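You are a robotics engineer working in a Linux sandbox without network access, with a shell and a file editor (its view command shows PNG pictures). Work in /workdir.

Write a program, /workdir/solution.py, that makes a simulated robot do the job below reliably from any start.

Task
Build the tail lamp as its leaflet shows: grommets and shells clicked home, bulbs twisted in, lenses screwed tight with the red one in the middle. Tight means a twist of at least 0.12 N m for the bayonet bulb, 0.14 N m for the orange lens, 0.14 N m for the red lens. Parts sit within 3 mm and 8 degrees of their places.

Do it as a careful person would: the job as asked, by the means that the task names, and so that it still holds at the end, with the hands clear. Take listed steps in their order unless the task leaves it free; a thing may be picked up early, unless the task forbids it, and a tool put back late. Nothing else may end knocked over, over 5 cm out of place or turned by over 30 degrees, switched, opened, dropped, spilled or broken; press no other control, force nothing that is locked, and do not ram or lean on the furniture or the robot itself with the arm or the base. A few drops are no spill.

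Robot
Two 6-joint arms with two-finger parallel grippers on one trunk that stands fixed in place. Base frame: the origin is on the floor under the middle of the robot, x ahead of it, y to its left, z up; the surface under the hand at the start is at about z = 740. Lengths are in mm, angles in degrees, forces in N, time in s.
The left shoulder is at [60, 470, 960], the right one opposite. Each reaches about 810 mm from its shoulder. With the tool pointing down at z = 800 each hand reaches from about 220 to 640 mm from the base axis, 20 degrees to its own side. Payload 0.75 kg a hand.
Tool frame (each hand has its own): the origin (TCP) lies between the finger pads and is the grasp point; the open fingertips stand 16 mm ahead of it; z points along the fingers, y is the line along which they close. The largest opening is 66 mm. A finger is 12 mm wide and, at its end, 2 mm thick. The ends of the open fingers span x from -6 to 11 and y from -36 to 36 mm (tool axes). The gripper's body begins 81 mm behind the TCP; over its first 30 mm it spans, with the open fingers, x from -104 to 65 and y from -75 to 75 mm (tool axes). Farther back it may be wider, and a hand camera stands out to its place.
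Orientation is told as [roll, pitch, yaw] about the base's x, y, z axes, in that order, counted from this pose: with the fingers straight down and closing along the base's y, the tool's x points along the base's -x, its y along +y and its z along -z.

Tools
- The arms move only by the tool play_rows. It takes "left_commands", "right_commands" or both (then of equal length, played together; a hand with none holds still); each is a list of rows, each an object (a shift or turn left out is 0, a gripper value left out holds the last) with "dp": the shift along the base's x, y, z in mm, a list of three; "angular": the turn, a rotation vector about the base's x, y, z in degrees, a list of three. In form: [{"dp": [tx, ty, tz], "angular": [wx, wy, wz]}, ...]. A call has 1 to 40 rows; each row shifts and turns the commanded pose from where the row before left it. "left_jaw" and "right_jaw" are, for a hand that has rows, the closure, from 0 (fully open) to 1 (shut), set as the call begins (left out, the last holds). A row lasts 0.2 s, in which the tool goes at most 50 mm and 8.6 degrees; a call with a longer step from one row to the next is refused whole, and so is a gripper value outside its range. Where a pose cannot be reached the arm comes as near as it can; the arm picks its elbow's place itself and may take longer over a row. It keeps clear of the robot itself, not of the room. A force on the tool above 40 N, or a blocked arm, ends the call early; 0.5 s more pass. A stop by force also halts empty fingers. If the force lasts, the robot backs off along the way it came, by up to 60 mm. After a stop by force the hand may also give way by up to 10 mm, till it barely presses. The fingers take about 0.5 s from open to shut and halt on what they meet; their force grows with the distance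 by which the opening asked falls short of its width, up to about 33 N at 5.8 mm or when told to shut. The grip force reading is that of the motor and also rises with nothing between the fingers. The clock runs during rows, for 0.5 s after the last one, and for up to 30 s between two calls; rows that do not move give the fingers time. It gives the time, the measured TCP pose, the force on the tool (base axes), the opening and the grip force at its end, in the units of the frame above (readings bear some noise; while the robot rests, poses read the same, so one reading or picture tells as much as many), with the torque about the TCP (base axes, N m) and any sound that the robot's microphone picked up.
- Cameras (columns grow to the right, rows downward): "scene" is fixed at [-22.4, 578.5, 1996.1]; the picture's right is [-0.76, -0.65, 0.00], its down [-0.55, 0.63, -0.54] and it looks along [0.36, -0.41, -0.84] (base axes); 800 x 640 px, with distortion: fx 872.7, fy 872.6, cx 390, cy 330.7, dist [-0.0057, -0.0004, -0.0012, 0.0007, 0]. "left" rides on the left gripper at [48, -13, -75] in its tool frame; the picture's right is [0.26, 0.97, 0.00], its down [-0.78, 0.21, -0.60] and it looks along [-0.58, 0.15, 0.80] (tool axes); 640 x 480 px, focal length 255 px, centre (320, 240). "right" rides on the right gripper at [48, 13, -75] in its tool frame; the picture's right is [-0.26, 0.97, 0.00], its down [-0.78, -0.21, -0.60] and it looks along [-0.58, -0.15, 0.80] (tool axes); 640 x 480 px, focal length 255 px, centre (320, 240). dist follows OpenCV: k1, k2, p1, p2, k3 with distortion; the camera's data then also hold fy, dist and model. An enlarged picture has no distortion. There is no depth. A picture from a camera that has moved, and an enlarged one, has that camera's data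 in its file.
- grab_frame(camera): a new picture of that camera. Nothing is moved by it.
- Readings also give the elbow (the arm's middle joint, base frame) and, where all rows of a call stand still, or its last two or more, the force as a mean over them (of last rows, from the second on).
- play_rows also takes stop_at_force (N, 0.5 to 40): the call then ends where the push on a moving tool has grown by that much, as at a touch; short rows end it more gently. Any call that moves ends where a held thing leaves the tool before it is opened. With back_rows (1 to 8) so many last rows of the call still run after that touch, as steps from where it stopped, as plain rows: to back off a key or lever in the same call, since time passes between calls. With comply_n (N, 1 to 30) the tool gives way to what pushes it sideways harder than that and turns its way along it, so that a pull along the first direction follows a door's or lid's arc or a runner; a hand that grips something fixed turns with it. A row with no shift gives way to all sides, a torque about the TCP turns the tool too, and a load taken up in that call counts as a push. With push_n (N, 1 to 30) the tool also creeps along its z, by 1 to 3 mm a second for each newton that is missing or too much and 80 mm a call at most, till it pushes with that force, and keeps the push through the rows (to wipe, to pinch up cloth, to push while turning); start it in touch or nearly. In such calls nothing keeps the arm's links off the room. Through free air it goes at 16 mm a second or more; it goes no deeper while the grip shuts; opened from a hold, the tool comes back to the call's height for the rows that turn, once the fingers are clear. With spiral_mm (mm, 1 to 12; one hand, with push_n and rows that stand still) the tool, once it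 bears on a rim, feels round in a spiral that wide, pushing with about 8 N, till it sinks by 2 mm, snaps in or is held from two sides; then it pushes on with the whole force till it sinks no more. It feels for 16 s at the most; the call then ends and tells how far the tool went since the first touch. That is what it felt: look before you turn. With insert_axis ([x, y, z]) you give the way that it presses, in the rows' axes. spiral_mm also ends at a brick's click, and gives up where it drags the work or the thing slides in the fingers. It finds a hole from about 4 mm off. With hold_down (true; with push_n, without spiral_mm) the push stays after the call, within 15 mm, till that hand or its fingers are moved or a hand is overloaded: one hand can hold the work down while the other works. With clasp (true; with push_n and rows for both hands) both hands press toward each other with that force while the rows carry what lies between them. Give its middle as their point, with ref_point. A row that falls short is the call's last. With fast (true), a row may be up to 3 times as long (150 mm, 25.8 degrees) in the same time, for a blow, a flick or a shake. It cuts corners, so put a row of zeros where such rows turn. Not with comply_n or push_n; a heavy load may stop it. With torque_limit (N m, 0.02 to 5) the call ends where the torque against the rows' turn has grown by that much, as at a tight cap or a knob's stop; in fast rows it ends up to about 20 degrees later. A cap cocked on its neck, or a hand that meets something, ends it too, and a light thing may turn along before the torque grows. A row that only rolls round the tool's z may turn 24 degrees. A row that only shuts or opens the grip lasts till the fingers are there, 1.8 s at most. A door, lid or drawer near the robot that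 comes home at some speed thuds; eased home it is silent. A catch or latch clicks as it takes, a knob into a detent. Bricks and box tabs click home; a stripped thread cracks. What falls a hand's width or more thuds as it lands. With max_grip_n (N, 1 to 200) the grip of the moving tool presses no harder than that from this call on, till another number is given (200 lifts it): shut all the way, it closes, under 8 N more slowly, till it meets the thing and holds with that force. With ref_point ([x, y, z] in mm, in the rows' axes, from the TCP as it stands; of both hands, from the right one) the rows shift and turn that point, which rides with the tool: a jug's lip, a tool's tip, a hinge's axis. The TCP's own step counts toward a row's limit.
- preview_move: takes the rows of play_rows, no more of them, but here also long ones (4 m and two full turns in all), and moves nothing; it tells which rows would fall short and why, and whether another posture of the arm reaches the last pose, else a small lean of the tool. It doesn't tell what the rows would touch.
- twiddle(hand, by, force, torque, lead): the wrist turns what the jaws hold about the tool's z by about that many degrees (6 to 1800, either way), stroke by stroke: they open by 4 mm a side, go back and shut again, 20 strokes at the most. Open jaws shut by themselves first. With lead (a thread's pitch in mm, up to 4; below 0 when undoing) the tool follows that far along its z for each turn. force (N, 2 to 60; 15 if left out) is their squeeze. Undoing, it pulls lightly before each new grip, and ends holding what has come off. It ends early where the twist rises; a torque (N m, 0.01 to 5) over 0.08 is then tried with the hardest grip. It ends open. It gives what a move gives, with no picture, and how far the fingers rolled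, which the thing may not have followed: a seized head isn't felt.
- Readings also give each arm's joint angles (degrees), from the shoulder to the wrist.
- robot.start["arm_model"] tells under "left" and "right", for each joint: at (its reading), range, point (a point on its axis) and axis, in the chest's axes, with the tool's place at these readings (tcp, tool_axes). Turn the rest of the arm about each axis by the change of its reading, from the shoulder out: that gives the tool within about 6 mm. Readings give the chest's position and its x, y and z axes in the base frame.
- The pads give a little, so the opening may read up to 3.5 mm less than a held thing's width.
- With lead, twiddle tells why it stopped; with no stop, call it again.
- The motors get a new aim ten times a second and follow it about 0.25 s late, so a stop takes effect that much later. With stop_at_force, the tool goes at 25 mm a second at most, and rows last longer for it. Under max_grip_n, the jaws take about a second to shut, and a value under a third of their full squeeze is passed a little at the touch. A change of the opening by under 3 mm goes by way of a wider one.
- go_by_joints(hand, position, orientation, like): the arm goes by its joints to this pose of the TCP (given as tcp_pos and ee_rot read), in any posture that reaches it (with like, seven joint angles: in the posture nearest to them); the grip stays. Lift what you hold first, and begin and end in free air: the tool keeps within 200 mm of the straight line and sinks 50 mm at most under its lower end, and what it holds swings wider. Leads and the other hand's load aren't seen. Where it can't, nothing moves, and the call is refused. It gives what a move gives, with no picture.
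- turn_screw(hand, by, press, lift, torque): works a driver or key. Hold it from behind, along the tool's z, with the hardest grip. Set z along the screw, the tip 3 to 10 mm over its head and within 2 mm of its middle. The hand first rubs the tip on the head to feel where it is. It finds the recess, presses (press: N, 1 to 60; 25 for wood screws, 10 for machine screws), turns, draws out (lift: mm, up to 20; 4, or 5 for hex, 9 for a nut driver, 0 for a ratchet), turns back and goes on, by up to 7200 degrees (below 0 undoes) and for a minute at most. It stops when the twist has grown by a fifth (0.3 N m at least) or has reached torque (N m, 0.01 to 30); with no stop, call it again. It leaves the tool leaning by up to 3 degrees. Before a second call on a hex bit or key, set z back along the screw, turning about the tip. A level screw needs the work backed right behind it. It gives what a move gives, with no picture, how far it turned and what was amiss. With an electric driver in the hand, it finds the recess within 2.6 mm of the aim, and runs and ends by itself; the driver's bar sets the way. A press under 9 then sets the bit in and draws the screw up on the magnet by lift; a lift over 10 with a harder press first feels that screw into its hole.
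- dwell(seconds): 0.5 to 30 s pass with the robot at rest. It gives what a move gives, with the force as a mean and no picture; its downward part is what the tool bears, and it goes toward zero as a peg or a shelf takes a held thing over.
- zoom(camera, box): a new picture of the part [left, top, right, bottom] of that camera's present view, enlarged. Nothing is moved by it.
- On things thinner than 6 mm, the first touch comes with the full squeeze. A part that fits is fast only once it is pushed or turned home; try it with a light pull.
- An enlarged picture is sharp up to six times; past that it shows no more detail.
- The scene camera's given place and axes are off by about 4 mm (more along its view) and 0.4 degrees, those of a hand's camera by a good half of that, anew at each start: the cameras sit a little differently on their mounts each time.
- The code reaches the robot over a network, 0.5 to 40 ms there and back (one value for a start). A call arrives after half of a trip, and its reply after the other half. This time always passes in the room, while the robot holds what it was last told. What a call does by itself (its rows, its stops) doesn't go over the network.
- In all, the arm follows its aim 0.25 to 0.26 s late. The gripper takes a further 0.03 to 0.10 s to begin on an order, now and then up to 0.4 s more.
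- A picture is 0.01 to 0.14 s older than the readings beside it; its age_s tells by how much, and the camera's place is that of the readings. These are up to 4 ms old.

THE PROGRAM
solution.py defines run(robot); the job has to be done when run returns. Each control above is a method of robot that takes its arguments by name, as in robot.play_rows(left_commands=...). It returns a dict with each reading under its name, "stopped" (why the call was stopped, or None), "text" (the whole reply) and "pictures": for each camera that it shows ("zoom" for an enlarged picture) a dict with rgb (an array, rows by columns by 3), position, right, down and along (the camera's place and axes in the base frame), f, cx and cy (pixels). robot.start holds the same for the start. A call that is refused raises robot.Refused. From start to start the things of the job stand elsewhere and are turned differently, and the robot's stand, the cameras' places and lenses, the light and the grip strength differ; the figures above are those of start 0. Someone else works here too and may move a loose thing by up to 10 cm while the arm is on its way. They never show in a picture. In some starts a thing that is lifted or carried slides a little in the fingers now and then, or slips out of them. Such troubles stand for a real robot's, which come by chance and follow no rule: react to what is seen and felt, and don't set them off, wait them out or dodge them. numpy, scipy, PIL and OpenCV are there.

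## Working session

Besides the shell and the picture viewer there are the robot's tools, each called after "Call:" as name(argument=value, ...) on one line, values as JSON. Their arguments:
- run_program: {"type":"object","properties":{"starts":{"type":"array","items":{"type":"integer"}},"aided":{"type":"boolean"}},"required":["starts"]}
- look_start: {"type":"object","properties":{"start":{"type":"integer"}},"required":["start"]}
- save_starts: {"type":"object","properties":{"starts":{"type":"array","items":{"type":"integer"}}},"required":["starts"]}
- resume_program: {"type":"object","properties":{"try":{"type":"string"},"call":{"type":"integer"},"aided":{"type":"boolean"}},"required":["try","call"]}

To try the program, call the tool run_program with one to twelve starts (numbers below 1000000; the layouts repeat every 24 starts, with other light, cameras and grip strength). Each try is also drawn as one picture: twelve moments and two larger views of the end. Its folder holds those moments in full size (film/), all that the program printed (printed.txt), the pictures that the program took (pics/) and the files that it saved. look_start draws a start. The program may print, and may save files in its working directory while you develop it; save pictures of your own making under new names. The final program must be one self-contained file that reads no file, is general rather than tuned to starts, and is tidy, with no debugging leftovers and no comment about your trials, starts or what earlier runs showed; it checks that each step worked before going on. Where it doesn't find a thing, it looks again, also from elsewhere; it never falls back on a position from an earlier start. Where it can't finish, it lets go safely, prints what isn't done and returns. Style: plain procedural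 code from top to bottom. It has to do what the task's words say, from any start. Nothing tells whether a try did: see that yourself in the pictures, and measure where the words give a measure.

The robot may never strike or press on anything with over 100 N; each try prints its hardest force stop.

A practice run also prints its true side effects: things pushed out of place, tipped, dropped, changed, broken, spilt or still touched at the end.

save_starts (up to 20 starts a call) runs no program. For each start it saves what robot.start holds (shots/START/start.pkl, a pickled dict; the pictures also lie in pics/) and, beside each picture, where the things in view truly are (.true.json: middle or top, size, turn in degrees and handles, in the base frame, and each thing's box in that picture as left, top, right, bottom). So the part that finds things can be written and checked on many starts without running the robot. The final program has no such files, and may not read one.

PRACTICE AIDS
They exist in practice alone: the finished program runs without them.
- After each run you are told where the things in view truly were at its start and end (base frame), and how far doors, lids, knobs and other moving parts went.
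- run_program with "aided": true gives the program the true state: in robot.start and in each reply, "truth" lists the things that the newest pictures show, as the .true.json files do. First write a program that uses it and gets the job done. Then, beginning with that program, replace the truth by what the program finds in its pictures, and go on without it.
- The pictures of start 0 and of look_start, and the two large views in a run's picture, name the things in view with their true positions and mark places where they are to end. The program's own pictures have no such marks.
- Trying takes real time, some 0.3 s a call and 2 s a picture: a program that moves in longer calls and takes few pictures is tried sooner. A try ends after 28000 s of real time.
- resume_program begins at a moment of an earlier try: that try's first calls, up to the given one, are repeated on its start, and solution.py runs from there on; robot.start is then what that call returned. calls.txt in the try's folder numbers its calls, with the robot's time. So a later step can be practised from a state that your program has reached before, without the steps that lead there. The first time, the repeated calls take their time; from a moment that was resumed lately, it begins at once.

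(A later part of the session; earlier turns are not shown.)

Call:
run_program(starts=[26,39,42,43,47,24,27,28,30,31,32,33], aided=true)

```text
start 26: the program ran to its end; ended at 1488 s after 1001 calls; force stops 0; side effects: none; picture: runs/027_start26/film.png
truly, at the start (base frame, mm): coil spring middle [383.0, 350.0, 755.0], turned -71.0 degrees; brown rivet disc middle [437.0, 369.0, 759.0], turned -71.0 degrees; chrome reflector middle [573.0, -140.0, 747.0], turned -94.0 degrees; coil spring middle [402.0, 293.0, 755.0], turned -1.0 degrees; brown rivet disc middle [457.0, 312.0, 759.0], turned -46.0 degrees; chrome reflector middle [535.0, -244.0, 747.0], turned -113.0 degrees; coil spring middle [422.0, 236.0, 755.0], turned 69.0 degrees; brown rivet disc middle [477.0, 255.0, 759.0], turned -21.0 degrees; holder shell middle [492.0, 388.0, 767.0], turned -71.0 degrees; bayonet bulb middle [404.0, -193.0, 762.0], turned -81.0 degrees; orange lens middle [697.0, -257.0, 774.0], turned -111.0 degrees; holder shell middle [512.0, 331.0, 767.0], turned -71.0 degrees; bayonet bulb middle [411.0, -237.0, 762.0], turned -81.0 degrees; red lens middle [669.0, -156.0, 774.0], turned -103.0 degrees; holder shell middle [532.0, 274.0, 767.0], turned -71.0 degrees; bayonet bulb middle [418.0, -282.0, 762.0], turned -81.0 degrees
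truly, at the end (base frame, mm): chrome reflector middle [495.0, 25.0, 800.0], turned -97.0 degrees; chrome reflector middle [495.0, -57.0, 800.0], turned -95.0 degrees; chrome reflector middle [495.0, 106.0, 800.0], turned -63.0 degrees; holder shell middle [495.0, 107.0, 786.0], turned -100.0 degrees; orange lens middle [495.0, -57.0, 800.0], turned -84.0 degrees; holder shell middle [495.0, 25.0, 786.0], turned -79.0 degrees; bayonet bulb middle [495.0, 25.0, 809.0], turned 176.0 degrees; red lens middle [495.0, 25.0, 800.0], turned -95.0 degrees; bayonet bulb middle [495.0, 107.0, 809.0], turned -157.0 degrees; orange lens middle [495.0, 107.0, 800.0], turned -20.0 degrees; mounting grommet middle [495.0, 161.0, 768.0], turned -13.0 degrees; bulb rest middle [421.0, -283.0, 748.0], turned -81.0 degrees; parts board middle [458.0, 312.0, 750.0], turned -71.0 degrees
all done

start 39: the program ran to its end; ended at 1425 s after 996 calls; force stops 0; side effects: none; picture: runs/027_start39/film.png
truly, at the start (base frame, mm): coil spring middle [336.0, 317.0, 755.0], turned -62.0 degrees; brown rivet disc middle [388.0, 344.0, 759.0], turned -62.0 degrees; chrome reflector middle [618.0, -121.0, 747.0], turned -115.0 degrees; coil spring middle [365.0, 264.0, 755.0], turned 8.0 degrees; brown rivet disc middle [416.0, 291.0, 759.0], turned -37.0 degrees; chrome reflector middle [527.0, -226.0, 747.0], turned -106.0 degrees; coil spring middle [393.0, 211.0, 755.0], turned 78.0 degrees; brown rivet disc middle [444.0, 238.0, 759.0], turned -12.0 degrees; chrome reflector middle [493.0, -310.0, 747.0], turned -63.0 degrees; holder shell middle [439.0, 371.0, 767.0], turned -62.0 degrees; bayonet bulb middle [287.0, -152.0, 762.0], turned -56.0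 degrees; orange lens middle [636.0, -258.0, 774.0], turned -70.0 degrees; holder shell middle [467.0, 318.0, 767.0], turned -62.0 degrees; bayonet bulb middle [312.0, -190.0, 762.0], turned -56.0 degrees; red lens middle [715.0, -120.0, 774.0], turned -58.0 degrees; holder shell middle [495.0, 265.0, 767.0], turned -62.0 degrees
truly, at the end (base frame, mm): chrome reflector middle [495.0, 25.0, 800.0], turned -99.0 degrees; chrome reflector middle [496.0, 107.0, 800.0], turned -118.0 degrees; chrome reflector middle [495.0, -57.0, 800.0], turned -39.0 degrees; bayonet bulb middle [495.0, 107.0, 809.0], turned -99.0 degrees; orange lens middle [495.0, 107.0, 800.0], turned 17.0 degrees; holder shell middle [495.0, 107.0, 786.0], turned -85.0 degrees; bayonet bulb middle [495.0, 25.0, 809.0], turned -84.0 degrees; red lens middle [495.0, 25.0, 800.0], turned -62.0 degrees; holder shell middle [495.0, 25.0, 786.0], turned -84.0 degrees; bayonet bulb middle [495.0, -57.0, 809.0], turned -129.0 degrees; orange lens middle [495.0, -57.0, 800.0], turned -93.0 degrees; mounting grommet middle [495.0, 161.0, 768.0], turned 43.0 degrees; mounting grommet middle [495.0, -111.0, 768.0], turned -41.0 degrees; parts board middle [417.0, 291.0, 750.0], turned -62.0 degrees; bulb rest middle [339.0, -226.0, 748.0], turned -56.0 degrees
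all done

start 42: the program ran to its end; ended at 473 s after 328 calls; force stops 0; side effects: none; picture: runs/027_start42/film.png
truly, at the start (base frame, mm): coil spring middle [342.0, 301.0, 755.0], turned -58.0 degrees; brown rivet disc middle [391.0, 331.0, 759.0], turned -58.0 degrees; chrome reflector middle [462.0, -152.0, 747.0], turned -116.0 degrees; coil spring middle [373.0, 250.0, 755.0], turned 12.0 degrees; brown rivet disc middle [423.0, 280.0, 759.0], turned -33.0 degrees; chrome reflector middle [572.0, -179.0, 747.0], turned -122.0 degrees; coil spring middle [405.0, 199.0, 755.0], turned 82.0 degrees; brown rivet disc middle [454.0, 229.0, 759.0], turned -8.0 degrees; chrome reflector middle [650.0, -256.0, 747.0], turned -78.0 degrees; holder shell middle [441.0, 362.0, 767.0], turned -58.0 degrees; bayonet bulb middle [398.0, -222.0, 762.0], turned -72.0 degrees; orange lens middle [757.0, -206.0, 774.0], turned -77.0 degrees; holder shell middle [472.0, 311.0, 767.0], turned -58.0 degrees; bayonet bulb middle [412.0, -265.0, 762.0], turned -72.0 degrees; red lens middle [656.0, -179.0, 774.0], turned -110.0 degrees; holder shell middle [504.0, 260.0, 767.0], turned -58.0 degrees
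truly, at the end (base frame, mm): coil spring middle [342.0, 301.0, 755.0], turned -58.0 degrees; brown rivet disc middle [391.0, 331.0, 759.0], turned -58.0 degrees; chrome reflector middle [462.0, -152.0, 747.0], turned -116.0 degrees; coil spring middle [373.0, 250.0, 755.0], turned 12.0 degrees; brown rivet disc middle [423.0, 280.0, 759.0], turned -33.0 degrees; chrome reflector middle [572.0, -179.0, 747.0], turned -122.0 degrees; coil spring middle [405.0, 199.0, 755.0], turned 82.0 degrees; brown rivet disc middle [454.0, 229.0, 759.0], turned -8.0 degrees; chrome reflector middle [650.0, -256.0, 747.0], turned -78.0 degrees; holder shell middle [441.0, 362.0, 767.0], turned -58.0 degrees; bayonet bulb middle [417.0, -223.0, 762.0], turned -61.0 degrees; orange lens middle [757.0, -206.0, 774.0], turned -77.0 degrees; holder shell middle [472.0, 311.0, 767.0], turned -58.0 degrees; bayonet bulb middle [439.0, -262.0, 762.0], turned -61.0 degrees; red lens middle [656.0, -179.0, 774.0], turned -110.0 degrees; holder shell middle [504.0, 260.0, 767.0], turned -58.0 degrees
<run_path>.Trouble: no grommet could be picked up

start 43: the program ran to its end; ended at 1493 s after 1024 calls; force stops 0; side effects: none; picture: runs/027_start43/film.png
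truly, at the start (base frame, mm): coil spring middle [366.0, 421.0, 755.0], turned -106.0 degrees; brown rivet disc middle [422.0, 406.0, 759.0], turned -106.0 degrees; chrome reflector middle [530.0, -173.0, 747.0], turned -95.0 degrees; coil spring middle [350.0, 364.0, 755.0], turned -36.0 degrees; brown rivet disc middle [406.0, 348.0, 759.0], turned -81.0 degrees; coil spring middle [334.0, 306.0, 755.0], turned 34.0 degrees; brown rivet disc middle [389.0, 290.0, 759.0], turned -56.0 degrees; chrome reflector middle [434.0, -383.0, 747.0], turned -58.0 degrees; holder shell middle [478.0, 390.0, 767.0], turned -106.0 degrees; bayonet bulb middle [404.0, -87.0, 762.0], turned -90.0 degrees; orange lens middle [727.0, -152.0, 774.0], turned -54.0 degrees; holder shell middle [461.0, 332.0, 767.0], turned -106.0 degrees; bayonet bulb middle [404.0, -132.0, 762.0], turned -90.0 degrees; red lens middle [615.0, -215.0, 774.0], turned -109.0 degrees; holder shell middle [445.0, 274.0, 767.0], turned -106.0 degrees; bayonet bulb middle [404.0, -177.0, 762.0], turned -90.0 degrees
truly, at the end (base frame, mm): chrome reflector middle [495.0, 25.0, 800.0], turned -68.0 degrees; chrome reflector middle [495.0, -57.0, 800.0], turned -82.0 degrees; chrome reflector middle [495.0, 107.0, 800.0], turned -47.0 degrees; holder shell middle [495.0, -57.0, 786.0], turned -97.0 degrees; bayonet bulb middle [495.0, 107.0, 809.0], turned -144.0 degrees; orange lens middle [495.0, -57.0, 800.0], turned -10.0 degrees; holder shell middle [495.0, 25.0, 786.0], turned -91.0 degrees; bayonet bulb middle [495.0, 25.0, 809.0], turned 151.0 degrees; red lens middle [495.0, 25.0, 800.0], turned -90.0 degrees; holder shell middle [495.0, 107.0, 786.0], turned -117.0 degrees; bayonet bulb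 middle [495.0, -57.0, 809.0], turned -160.0 degrees; orange lens middle [495.0, 107.0, 800.0], turned -94.0 degrees; mounting grommet middle [495.0, 161.0, 768.0], turned -79.0 degrees; mounting grommet middle [495.0, -111.0, 768.0], turned -101.0 degrees; parts board middle [405.0, 347.0, 750.0], turned -106.0 degrees; bulb rest middle [404.0, -178.0, 748.0], turned -90.0 degrees
all done

start 47: the program ran to its end; ended at 1517 s after 1021 calls; force stops 0; side effects: none; picture: runs/027_start47/film.png
truly, at the start (base frame, mm): coil spring middle [396.0, 398.0, 755.0], turned -97.0 degrees; brown rivet disc middle [453.0, 391.0, 759.0], turned -97.0 degrees; chrome reflector middle [536.0, -174.0, 747.0], turned -121.0 degrees; coil spring middle [389.0, 339.0, 755.0], turned -27.0 degrees; brown rivet disc middle [446.0, 332.0, 759.0], turned -72.0 degrees; chrome reflector middle [486.0, -253.0, 747.0], turned -91.0 degrees; coil spring middle [381.0, 279.0, 755.0], turned 43.0 degrees; brown rivet disc middle [439.0, 272.0, 759.0], turned -47.0 degrees; chrome reflector middle [603.0, -272.0, 747.0], turned -116.0 degrees; holder shell middle [511.0, 384.0, 767.0], turned -97.0 degrees; bayonet bulb middle [347.0, -202.0, 762.0], turned -70.0 degrees; orange lens middle [731.0, -185.0, 774.0], turned -75.0 degrees; holder shell middle [504.0, 325.0, 767.0], turned -97.0 degrees; bayonet bulb middle [363.0, -244.0, 762.0], turned -70.0 degrees; red lens middle [624.0, -168.0, 774.0], turned -84.0 degrees; holder shell middle [497.0, 265.0, 767.0], turned -97.0 degrees
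truly, at the end (base frame, mm): chrome reflector middle [495.0, -57.0, 800.0], turned -119.0 degrees; chrome reflector middle [495.0, 24.0, 800.0], turned -30.0 degrees; chrome reflector middle [495.0, 106.0, 800.0], turned -118.0 degrees; holder shell middle [495.0, -57.0, 786.0], turned -89.0 degrees; orange lens middle [495.0, -57.0, 800.0], turned -24.0 degrees; holder shell middle [495.0, 25.0, 786.0], turned -105.0 degrees; bayonet bulb middle [495.0, 25.0, 809.0], turned 174.0 degrees; red lens middle [495.0, 25.0, 800.0], turned -59.0 degrees; holder shell middle [495.0, 107.0, 786.0], turned -117.0 degrees; bayonet bulb middle [495.0, 107.0, 809.0], turned -159.0 degrees; orange lens middle [495.0, 107.0, 800.0], turned -37.0 degrees; mounting grommet middle [495.0, 161.0, 768.0], turned 6.0 degrees; mounting grommet middle [495.0, -111.0, 768.0], turned -46.0 degrees; bulb rest middle [385.0, -286.0, 748.0], turned -69.0 degrees; parts board middle [447.0, 330.0, 750.0], turned -97.0 degrees
all done

start 24: the program ran to its end; ended at 1569 s after 1065 calls; force stops 0; side effects: none; picture: runs/027_start24/film.png
truly, at the start (base frame, mm): coil spring middle [410.0, 399.0, 755.0], turned -124.0 degrees; brown rivet disc middle [459.0, 367.0, 759.0], turned -124.0 degrees; chrome reflector middle [486.0, -195.0, 747.0], turned -57.0 degrees; coil spring middle [377.0, 349.0, 755.0], turned -54.0 degrees; brown rivet disc middle [425.0, 317.0, 759.0], turned -99.0 degrees; chrome reflector middle [562.0, -155.0, 747.0], turned -69.0 degrees; coil spring middle [344.0, 299.0, 755.0], turned 16.0 degrees; brown rivet disc middle [392.0, 267.0, 759.0], turned -74.0 degrees; chrome reflector middle [494.0, -359.0, 747.0], turned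 -65.0 degrees; holder shell middle [507.0, 334.0, 767.0], turned -124.0 degrees; bayonet bulb middle [387.0, -97.0, 762.0], turned -99.0 degrees; orange lens middle [642.0, -261.0, 774.0], turned -95.0 degrees; holder shell middle [474.0, 284.0, 767.0], turned -124.0 degrees; bayonet bulb middle [379.0, -141.0, 762.0], turned -99.0 degrees; red lens middle [649.0, -136.0, 774.0], turned -88.0 degrees; holder shell middle [440.0, 235.0, 767.0], turned -124.0 degrees
truly, at the end (base frame, mm): chrome reflector middle [494.0, -57.0, 800.0], turned -46.0 degrees; chrome reflector middle [494.0, 25.0, 800.0], turned -62.0 degrees; chrome reflector middle [494.0, 107.0, 800.0], turned -52.0 degrees; holder shell middle [495.0, -57.0, 786.0], turned -119.0 degrees; bayonet bulb middle [495.0, 107.0, 809.0], turned -162.0 degrees; orange lens middle [495.0, 107.0, 800.0], turned -96.0 degrees; holder shell middle [495.0, 107.0, 786.0], turned -141.0 degrees; bayonet bulb middle [495.0, 25.0, 809.0], turned -166.0 degrees; red lens middle [495.0, 25.0, 800.0], turned -69.0 degrees; holder shell middle [495.0, 25.0, 786.0], turned -138.0 degrees; bayonet bulb middle [495.0, -57.0, 809.0], turned 172.0 degrees; orange lens middle [495.0, -57.0, 800.0], turned -34.0 degrees; mounting grommet middle [495.0, 161.0, 768.0], turned -79.0 degrees; mounting grommet middle [495.0, -111.0, 768.0], turned -101.0 degrees; parts board middle [428.0, 317.0, 750.0], turned -124.0 degrees; bulb rest middle [374.0, -187.0, 748.0], turned -100.0 degrees
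all done

start 27: the program ran to its end; ended at 1515 s after 1047 calls; force stops 0; side effects: none; picture: runs/027_start27/film.png
truly, at the start (base frame, mm): coil spring middle [471.0, 412.0, 755.0], turned -119.0 degrees; brown rivet disc middle [521.0, 384.0, 759.0], turned -119.0 degrees; chrome reflector middle [554.0, -180.0, 747.0], turned -92.0 degrees; coil spring middle [442.0, 359.0, 755.0], turned -49.0 degrees; brown rivet disc middle [493.0, 331.0, 759.0], turned -94.0 degrees; chrome reflector middle [482.0, -231.0, 747.0], turned -93.0 degrees; coil spring middle [413.0, 306.0, 755.0], turned 21.0 degrees; brown rivet disc middle [464.0, 279.0, 759.0], turned -69.0 degrees; chrome reflector middle [442.0, -388.0, 747.0], turned -95.0 degrees; holder shell middle [572.0, 356.0, 767.0], turned -119.0 degrees; bayonet bulb middle [384.0, -98.0, 762.0], turned -79.0 degrees; orange lens middle [621.0, -256.0, 774.0], turned -71.0 degrees; holder shell middle [544.0, 304.0, 767.0], turned -119.0 degrees; bayonet bulb middle [393.0, -142.0, 762.0], turned -79.0 degrees; red lens middle [628.0, -151.0, 774.0], turned -86.0 degrees; holder shell middle [515.0, 251.0, 767.0], turned -119.0 degrees
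truly, at the end (base frame, mm): chrome reflector middle [495.0, 25.0, 800.0], turned -88.0 degrees; chrome reflector middle [495.0, -57.0, 800.0], turned -74.0 degrees; chrome reflector middle [494.0, 106.0, 800.0], turned -68.0 degrees; holder shell middle [495.0, -57.0, 786.0], turned -118.0 degrees; bayonet bulb middle [495.0, 107.0, 809.0], turned -131.0 degrees; orange lens middle [495.0, -57.0, 800.0], turned -41.0 degrees; holder shell middle [495.0, 25.0, 786.0], turned -134.0 degrees; bayonet bulb middle [495.0, 25.0, 809.0], turned -163.0 degrees; red lens middle [495.0, 25.0, 800.0], turned -71.0 degrees; holder shell middle [495.0, 107.0, 786.0], turned -128.0 degrees; bayonet bulb middle [495.0, -57.0, 809.0], turned -158.0 degrees; orange lens middle [495.0, 107.0, 800.0], turned -82.0 degrees; mounting grommet middle [495.0, 161.0, 768.0], turned -85.0 degrees; mounting grommet middle [495.0, -111.0, 768.0], turned -108.0 degrees; parts board middle [493.0, 331.0, 750.0], turned -119.0 degrees; bulb rest middle [401.0, -180.0, 748.0], turned -78.0 degrees
all done

start 28: the program ran to its end; ended at 1387 s after 972 calls; force stops 0; side effects: none; picture: runs/027_start28/film.png
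truly, at the start (base frame, mm): coil spring middle [454.0, 342.0, 755.0], turned -98.0 degrees; brown rivet disc middle [512.0, 334.0, 759.0], turned -98.0 degrees; chrome reflector middle [604.0, -199.0, 747.0], turned -108.0 degrees; coil spring middle [446.0, 283.0, 755.0], turned -28.0 degrees; brown rivet disc middle [503.0, 275.0, 759.0], turned -73.0 degrees; chrome reflector middle [518.0, -198.0, 747.0], turned -81.0 degrees; coil spring middle [437.0, 224.0, 755.0], turned 42.0 degrees; brown rivet disc middle [495.0, 215.0, 759.0], turned -48.0 degrees; chrome reflector middle [548.0, -381.0, 747.0], turned -77.0 degrees; holder shell middle [569.0, 326.0, 767.0], turned -98.0 degrees; bayonet bulb middle [427.0, -163.0, 762.0], turned -90.0 degrees; orange lens middle [719.0, -231.0, 774.0], turned -68.0 degrees; holder shell middle [561.0, 267.0, 767.0], turned -98.0 degrees; bayonet bulb middle [427.0, -208.0, 762.0], turned -90.0 degrees; red lens middle [651.0, -103.0, 774.0], turned -120.0 degrees; holder shell middle [552.0, 207.0, 767.0], turned -98.0 degrees
truly, at the end (base frame, mm): chrome reflector middle [495.0, 25.0, 800.0], turned -84.0 degrees; chrome reflector middle [495.0, -57.0, 800.0], turned -68.0 degrees; chrome reflector middle [495.0, 107.0, 800.0], turned -74.0 degrees; holder shell middle [495.0, 25.0, 786.0], turned -124.0 degrees; bayonet bulb middle [495.0, 25.0, 809.0], turned 170.0 degrees; orange lens middle [495.0, 107.0, 800.0], turned -25.0 degrees; holder shell middle [495.0, 107.0, 786.0], turned -115.0 degrees; red lens middle [495.0, 25.0, 800.0], turned -94.0 degrees; holder shell middle [495.0, -57.0, 786.0], turned -156.0 degrees; bayonet bulb middle [495.0, 107.0, 809.0], turned -179.0 degrees; orange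 lens middle [495.0, -57.0, 800.0], turned -61.0 degrees; mounting grommet middle [495.0, 161.0, 768.0], turned -79.0 degrees; mounting grommet middle [495.0, -111.0, 768.0], turned -107.0 degrees; bulb rest middle [428.0, -252.0, 748.0], turned -90.0 degrees; parts board middle [501.0, 276.0, 750.0], turned -98.0 degrees
all done

start 30: the program ran to its end; ended at 1458 s after 1017 calls; force stops 0; side effects: none; picture: runs/027_start30/film.png
truly, at the start (base frame, mm): coil spring middle [451.0, 369.0, 755.0], turned -114.0 degrees; brown rivet disc middle [504.0, 345.0, 759.0], turned -114.0 degrees; chrome reflector middle [536.0, -145.0, 747.0], turned -88.0 degrees; coil spring middle [427.0, 314.0, 755.0], turned -44.0 degrees; brown rivet disc middle [479.0, 290.0, 759.0], turned -89.0 degrees; chrome reflector middle [551.0, -286.0, 747.0], turned -86.0 degrees; coil spring middle [402.0, 260.0, 755.0], turned 26.0 degrees; brown rivet disc middle [455.0, 236.0, 759.0], turned -64.0 degrees; chrome reflector middle [544.0, -382.0, 747.0], turned -91.0 degrees; holder shell middle [557.0, 321.0, 767.0], turned -114.0 degrees; bayonet bulb middle [473.0, -145.0, 762.0], turned -109.0 degrees; orange lens middle [719.0, -223.0, 774.0], turned -80.0 degrees; holder shell middle [532.0, 267.0, 767.0], turned -114.0 degrees; bayonet bulb middle [458.0, -187.0, 762.0], turned -109.0 degrees; red lens middle [616.0, -167.0, 774.0], turned -74.0 degrees; holder shell middle [507.0, 212.0, 767.0], turned -114.0 degrees
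truly, at the end (base frame, mm): chrome reflector middle [495.0, 25.0, 800.0], turned -102.0 degrees; chrome reflector middle [495.0, 107.0, 800.0], turned -93.0 degrees; chrome reflector middle [495.0, -57.0, 800.0], turned -60.0 degrees; holder shell middle [495.0, -57.0, 786.0], turned -109.0 degrees; bayonet bulb middle [495.0, 25.0, 809.0], turned 133.0 degrees; orange lens middle [495.0, -57.0, 800.0], turned -26.0 degrees; holder shell middle [495.0, 107.0, 786.0], turned -131.0 degrees; red lens middle [495.0, 25.0, 800.0], turned -69.0 degrees; holder shell middle [495.0, 25.0, 786.0], turned -143.0 degrees; bayonet bulb middle [495.0, 107.0, 809.0], turned -156.0 degrees; orange lens middle [495.0, 107.0, 800.0], turned -27.0 degrees; mounting grommet middle [495.0, 161.0, 768.0], turned -103.0 degrees; mounting grommet middle [495.0, -111.0, 768.0], turned -103.0 degrees; parts board middle [481.0, 290.0, 750.0], turned -114.0 degrees; bulb rest middle [446.0, -227.0, 748.0], turned -109.0 degrees
all done

start 31: the program ran to its end; ended at 1586 s after 1108 calls; force stops 0; side effects: none; picture: runs/027_start31/film.png
truly, at the start (base frame, mm): coil spring middle [436.0, 408.0, 755.0], turned -91.0 degrees; brown rivet disc middle [493.0, 406.0, 759.0], turned -91.0 degrees; chrome reflector middle [547.0, -206.0, 747.0], turned -94.0 degrees; coil spring middle [434.0, 348.0, 755.0], turned -21.0 degrees; brown rivet disc middle [492.0, 346.0, 759.0], turned -66.0 degrees; chrome reflector middle [538.0, -287.0, 747.0], turned -97.0 degrees; coil spring middle [433.0, 288.0, 755.0], turned 49.0 degrees; brown rivet disc middle [491.0, 286.0, 759.0], turned -41.0 degrees; chrome reflector middle [469.0, -383.0, 747.0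], turned -110.0 degrees; holder shell middle [551.0, 405.0, 767.0], turned -91.0 degrees; bayonet bulb middle [340.0, -158.0, 762.0], turned -53.0 degrees; orange lens middle [653.0, -246.0, 774.0], turned -125.0 degrees; holder shell middle [550.0, 345.0, 767.0], turned -91.0 degrees; bayonet bulb middle [367.0, -193.0, 762.0], turned -53.0 degrees; red lens middle [633.0, -129.0, 774.0], turned -70.0 degrees; holder shell middle [549.0, 285.0, 767.0], turned -91.0 degrees
truly, at the end (base frame, mm): chrome reflector middle [495.0, 25.0, 800.0], turned -56.0 degrees; chrome reflector middle [495.0, -56.0, 800.0], turned -74.0 degrees; chrome reflector middle [495.0, 107.0, 800.0], turned -99.0 degrees; holder shell middle [495.0, 25.0, 786.0], turned -130.0 degrees; bayonet bulb middle [495.0, 107.0, 809.0], turned -121.0 degrees; orange lens middle [495.0, 107.0, 800.0], turned -62.0 degrees; holder shell middle [495.0, 107.0, 786.0], turned -115.0 degrees; bayonet bulb middle [495.0, -57.0, 809.0], turned -124.0 degrees; red lens middle [495.0, 25.0, 800.0], turned -88.0 degrees; holder shell middle [495.0, -57.0, 786.0], turned -160.0 degrees; bayonet bulb middle [495.0, 25.0, 809.0], turned -166.0 degrees; orange lens middle [495.0, -57.0, 800.0], turned -85.0 degrees; mounting grommet middle [495.0, 161.0, 768.0], turned 45.0 degrees; mounting grommet middle [495.0, -111.0, 768.0], turned 3.0 degrees; parts board middle [493.0, 348.0, 750.0], turned -91.0 degrees; bulb rest middle [400.0, -227.0, 748.0], turned -53.0 degrees
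all done

start 32: the program ran to its end; ended at 1431 s after 989 calls; force stops 0; side effects: none; picture: runs/027_start32/film.png
truly, at the start (base frame, mm): coil spring middle [337.0, 323.0, 755.0], turned -80.0 degrees; brown rivet disc middle [394.0, 333.0, 759.0], turned -80.0 degrees; chrome reflector middle [563.0, -149.0, 747.0], turned -85.0 degrees; coil spring middle [347.0, 264.0, 755.0], turned -10.0 degrees; brown rivet disc middle [405.0, 274.0, 759.0], turned -55.0 degrees; chrome reflector middle [577.0, -225.0, 747.0], turned -83.0 degrees; coil spring middle [358.0, 205.0, 755.0], turned 60.0 degrees; brown rivet disc middle [415.0, 215.0, 759.0], turned -30.0 degrees; chrome reflector middle [516.0, -389.0, 747.0], turned -86.0 degrees; holder shell middle [451.0, 343.0, 767.0], turned -80.0 degrees; bayonet bulb middle [378.0, -145.0, 762.0], turned -65.0 degrees; orange lens middle [656.0, -251.0, 774.0], turned -63.0 degrees; holder shell middle [462.0, 284.0, 767.0], turned -80.0 degrees; bayonet bulb middle [397.0, -186.0, 762.0], turned -65.0 degrees; red lens middle [645.0, -82.0, 774.0], turned -76.0 degrees; holder shell middle [472.0, 225.0, 767.0], turned -80.0 degrees
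truly, at the end (base frame, mm): chrome reflector middle [495.0, -57.0, 800.0], turned -63.0 degrees; chrome reflector middle [495.0, 25.0, 800.0], turned -63.0 degrees; chrome reflector middle [495.0, 107.0, 800.0], turned -4.0 degrees; holder shell middle [495.0, 107.0, 786.0], turned -102.0 degrees; bayonet bulb middle [495.0, 107.0, 809.0], turned -140.0 degrees; orange lens middle [495.0, 107.0, 800.0], turned -14.0 degrees; holder shell middle [495.0, 25.0, 786.0], turned -73.0 degrees; bayonet bulb middle [495.0, -57.0, 809.0], turned -131.0 degrees; red lens middle [495.0, 25.0, 800.0], turned -55.0 degrees; holder shell middle [495.0, -57.0, 786.0], turned -51.0 degrees; bayonet bulb middle [495.0, 25.0, 809.0], turned 174.0 degrees; orange lens middle [495.0, -57.0, 800.0], turned -50.0 degrees; mounting grommet middle [495.0, 161.0, 768.0], turned 50.0 degrees; mounting grommet middle [495.0, -111.0, 768.0], turned -49.0 degrees; parts board middle [406.0, 274.0, 750.0], turned -80.0 degrees; bulb rest middle [418.0, -226.0, 748.0], turned -64.0 degrees
all done

start 33: the program ran to its end; ended at 1537 s after 1073 calls; force stops 0; side effects: none; picture: runs/027_start33/film.png
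truly, at the start (base frame, mm): coil spring middle [419.0, 331.0, 755.0], turned -75.0 degrees; brown rivet disc middle [475.0, 346.0, 759.0], turned -75.0 degrees; chrome reflector middle [552.0, -158.0, 747.0], turned -100.0 degrees; coil spring middle [435.0, 273.0, 755.0], turned -5.0 degrees; brown rivet disc middle [491.0, 288.0, 759.0], turned -50.0 degrees; chrome reflector middle [618.0, -274.0, 747.0], turned -93.0 degrees; coil spring middle [450.0, 215.0, 755.0], turned 65.0 degrees; brown rivet disc middle [506.0, 231.0, 759.0], turned -25.0 degrees; chrome reflector middle [534.0, -314.0, 747.0], turned -82.0 degrees; holder shell middle [531.0, 361.0, 767.0], turned -75.0 degrees; bayonet bulb middle [466.0, -178.0, 762.0], turned -101.0 degrees; orange lens middle [699.0, -255.0, 774.0], turned -98.0 degrees; holder shell middle [547.0, 304.0, 767.0], turned -75.0 degrees; bayonet bulb middle [457.0, -222.0, 762.0], turned -101.0 degrees; red lens middle [619.0, -44.0, 774.0], turned -89.0 degrees; holder shell middle [562.0, 246.0, 767.0], turned -75.0 degrees
truly, at the end (base frame, mm): chrome reflector middle [494.0, -57.0, 800.0], turned -65.0 degrees; chrome reflector middle [495.0, 25.0, 800.0], turned -64.0 degrees; chrome reflector middle [496.0, 107.0, 800.0], turned -86.0 degrees; bayonet bulb middle [495.0, 25.0, 809.0], turned 177.0 degrees; orange lens middle [495.0, 107.0, 800.0], turned -22.0 degrees; holder shell middle [495.0, 25.0, 786.0], turned -100.0 degrees; red lens middle [495.0, 25.0, 800.0], turned -117.0 degrees; holder shell middle [495.0, 107.0, 786.0], turned -86.0 degrees; bayonet bulb middle [495.0, 107.0, 809.0], turned -178.0 degrees; orange lens middle [495.0, -57.0, 800.0], turned -59.0 degrees; mounting grommet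 middle [495.0, -111.0, 768.0], turned -114.0 degrees; mounting grommet middle [495.0, 161.0, 768.0], turned -39.0 degrees; bulb rest middle [449.0, -264.0, 748.0], turned -100.0 degrees; parts board middle [491.0, 288.0, 750.0], turned -75.0 degrees
all done
```

```bash
cd /workdir; ls; ls runs | tail -30; wc -l src/*.py solution.py
```

```text
build.sh
old
pics
runs
shots
solution.py
src
start0
tmp
023_start15
023_start16
023_start18
023_start2
023_start5
023_start6
023_start7
023_start8
024_start1
024_start2
024_start5
025_start1
026_start1
026_start2
026_start3
026_start4
026_start5
026_start6
027_start24
027_start26
027_start27
027_start28
027_start30
027_start31
027_start32
027_start33
027_start39
027_start42
027_start43
027_start47
   341 src/a_base.py
   294 src/b_vision.py
    83 src/c_parts.py
    97 src/d_plan.py
    47 src/dev.py
   196 src/e_find.py
   375 src/f_job.py
    15 src/x1.py
    28 src/x2.py
    67 src/x3.py
    21 src/x4.py
    25 src/x5.py
    36 src/x6.py
    29 src/x7.py
    20 src/xr.py
    11 src/xu.py
  1433 solution.py
  3118 total
```

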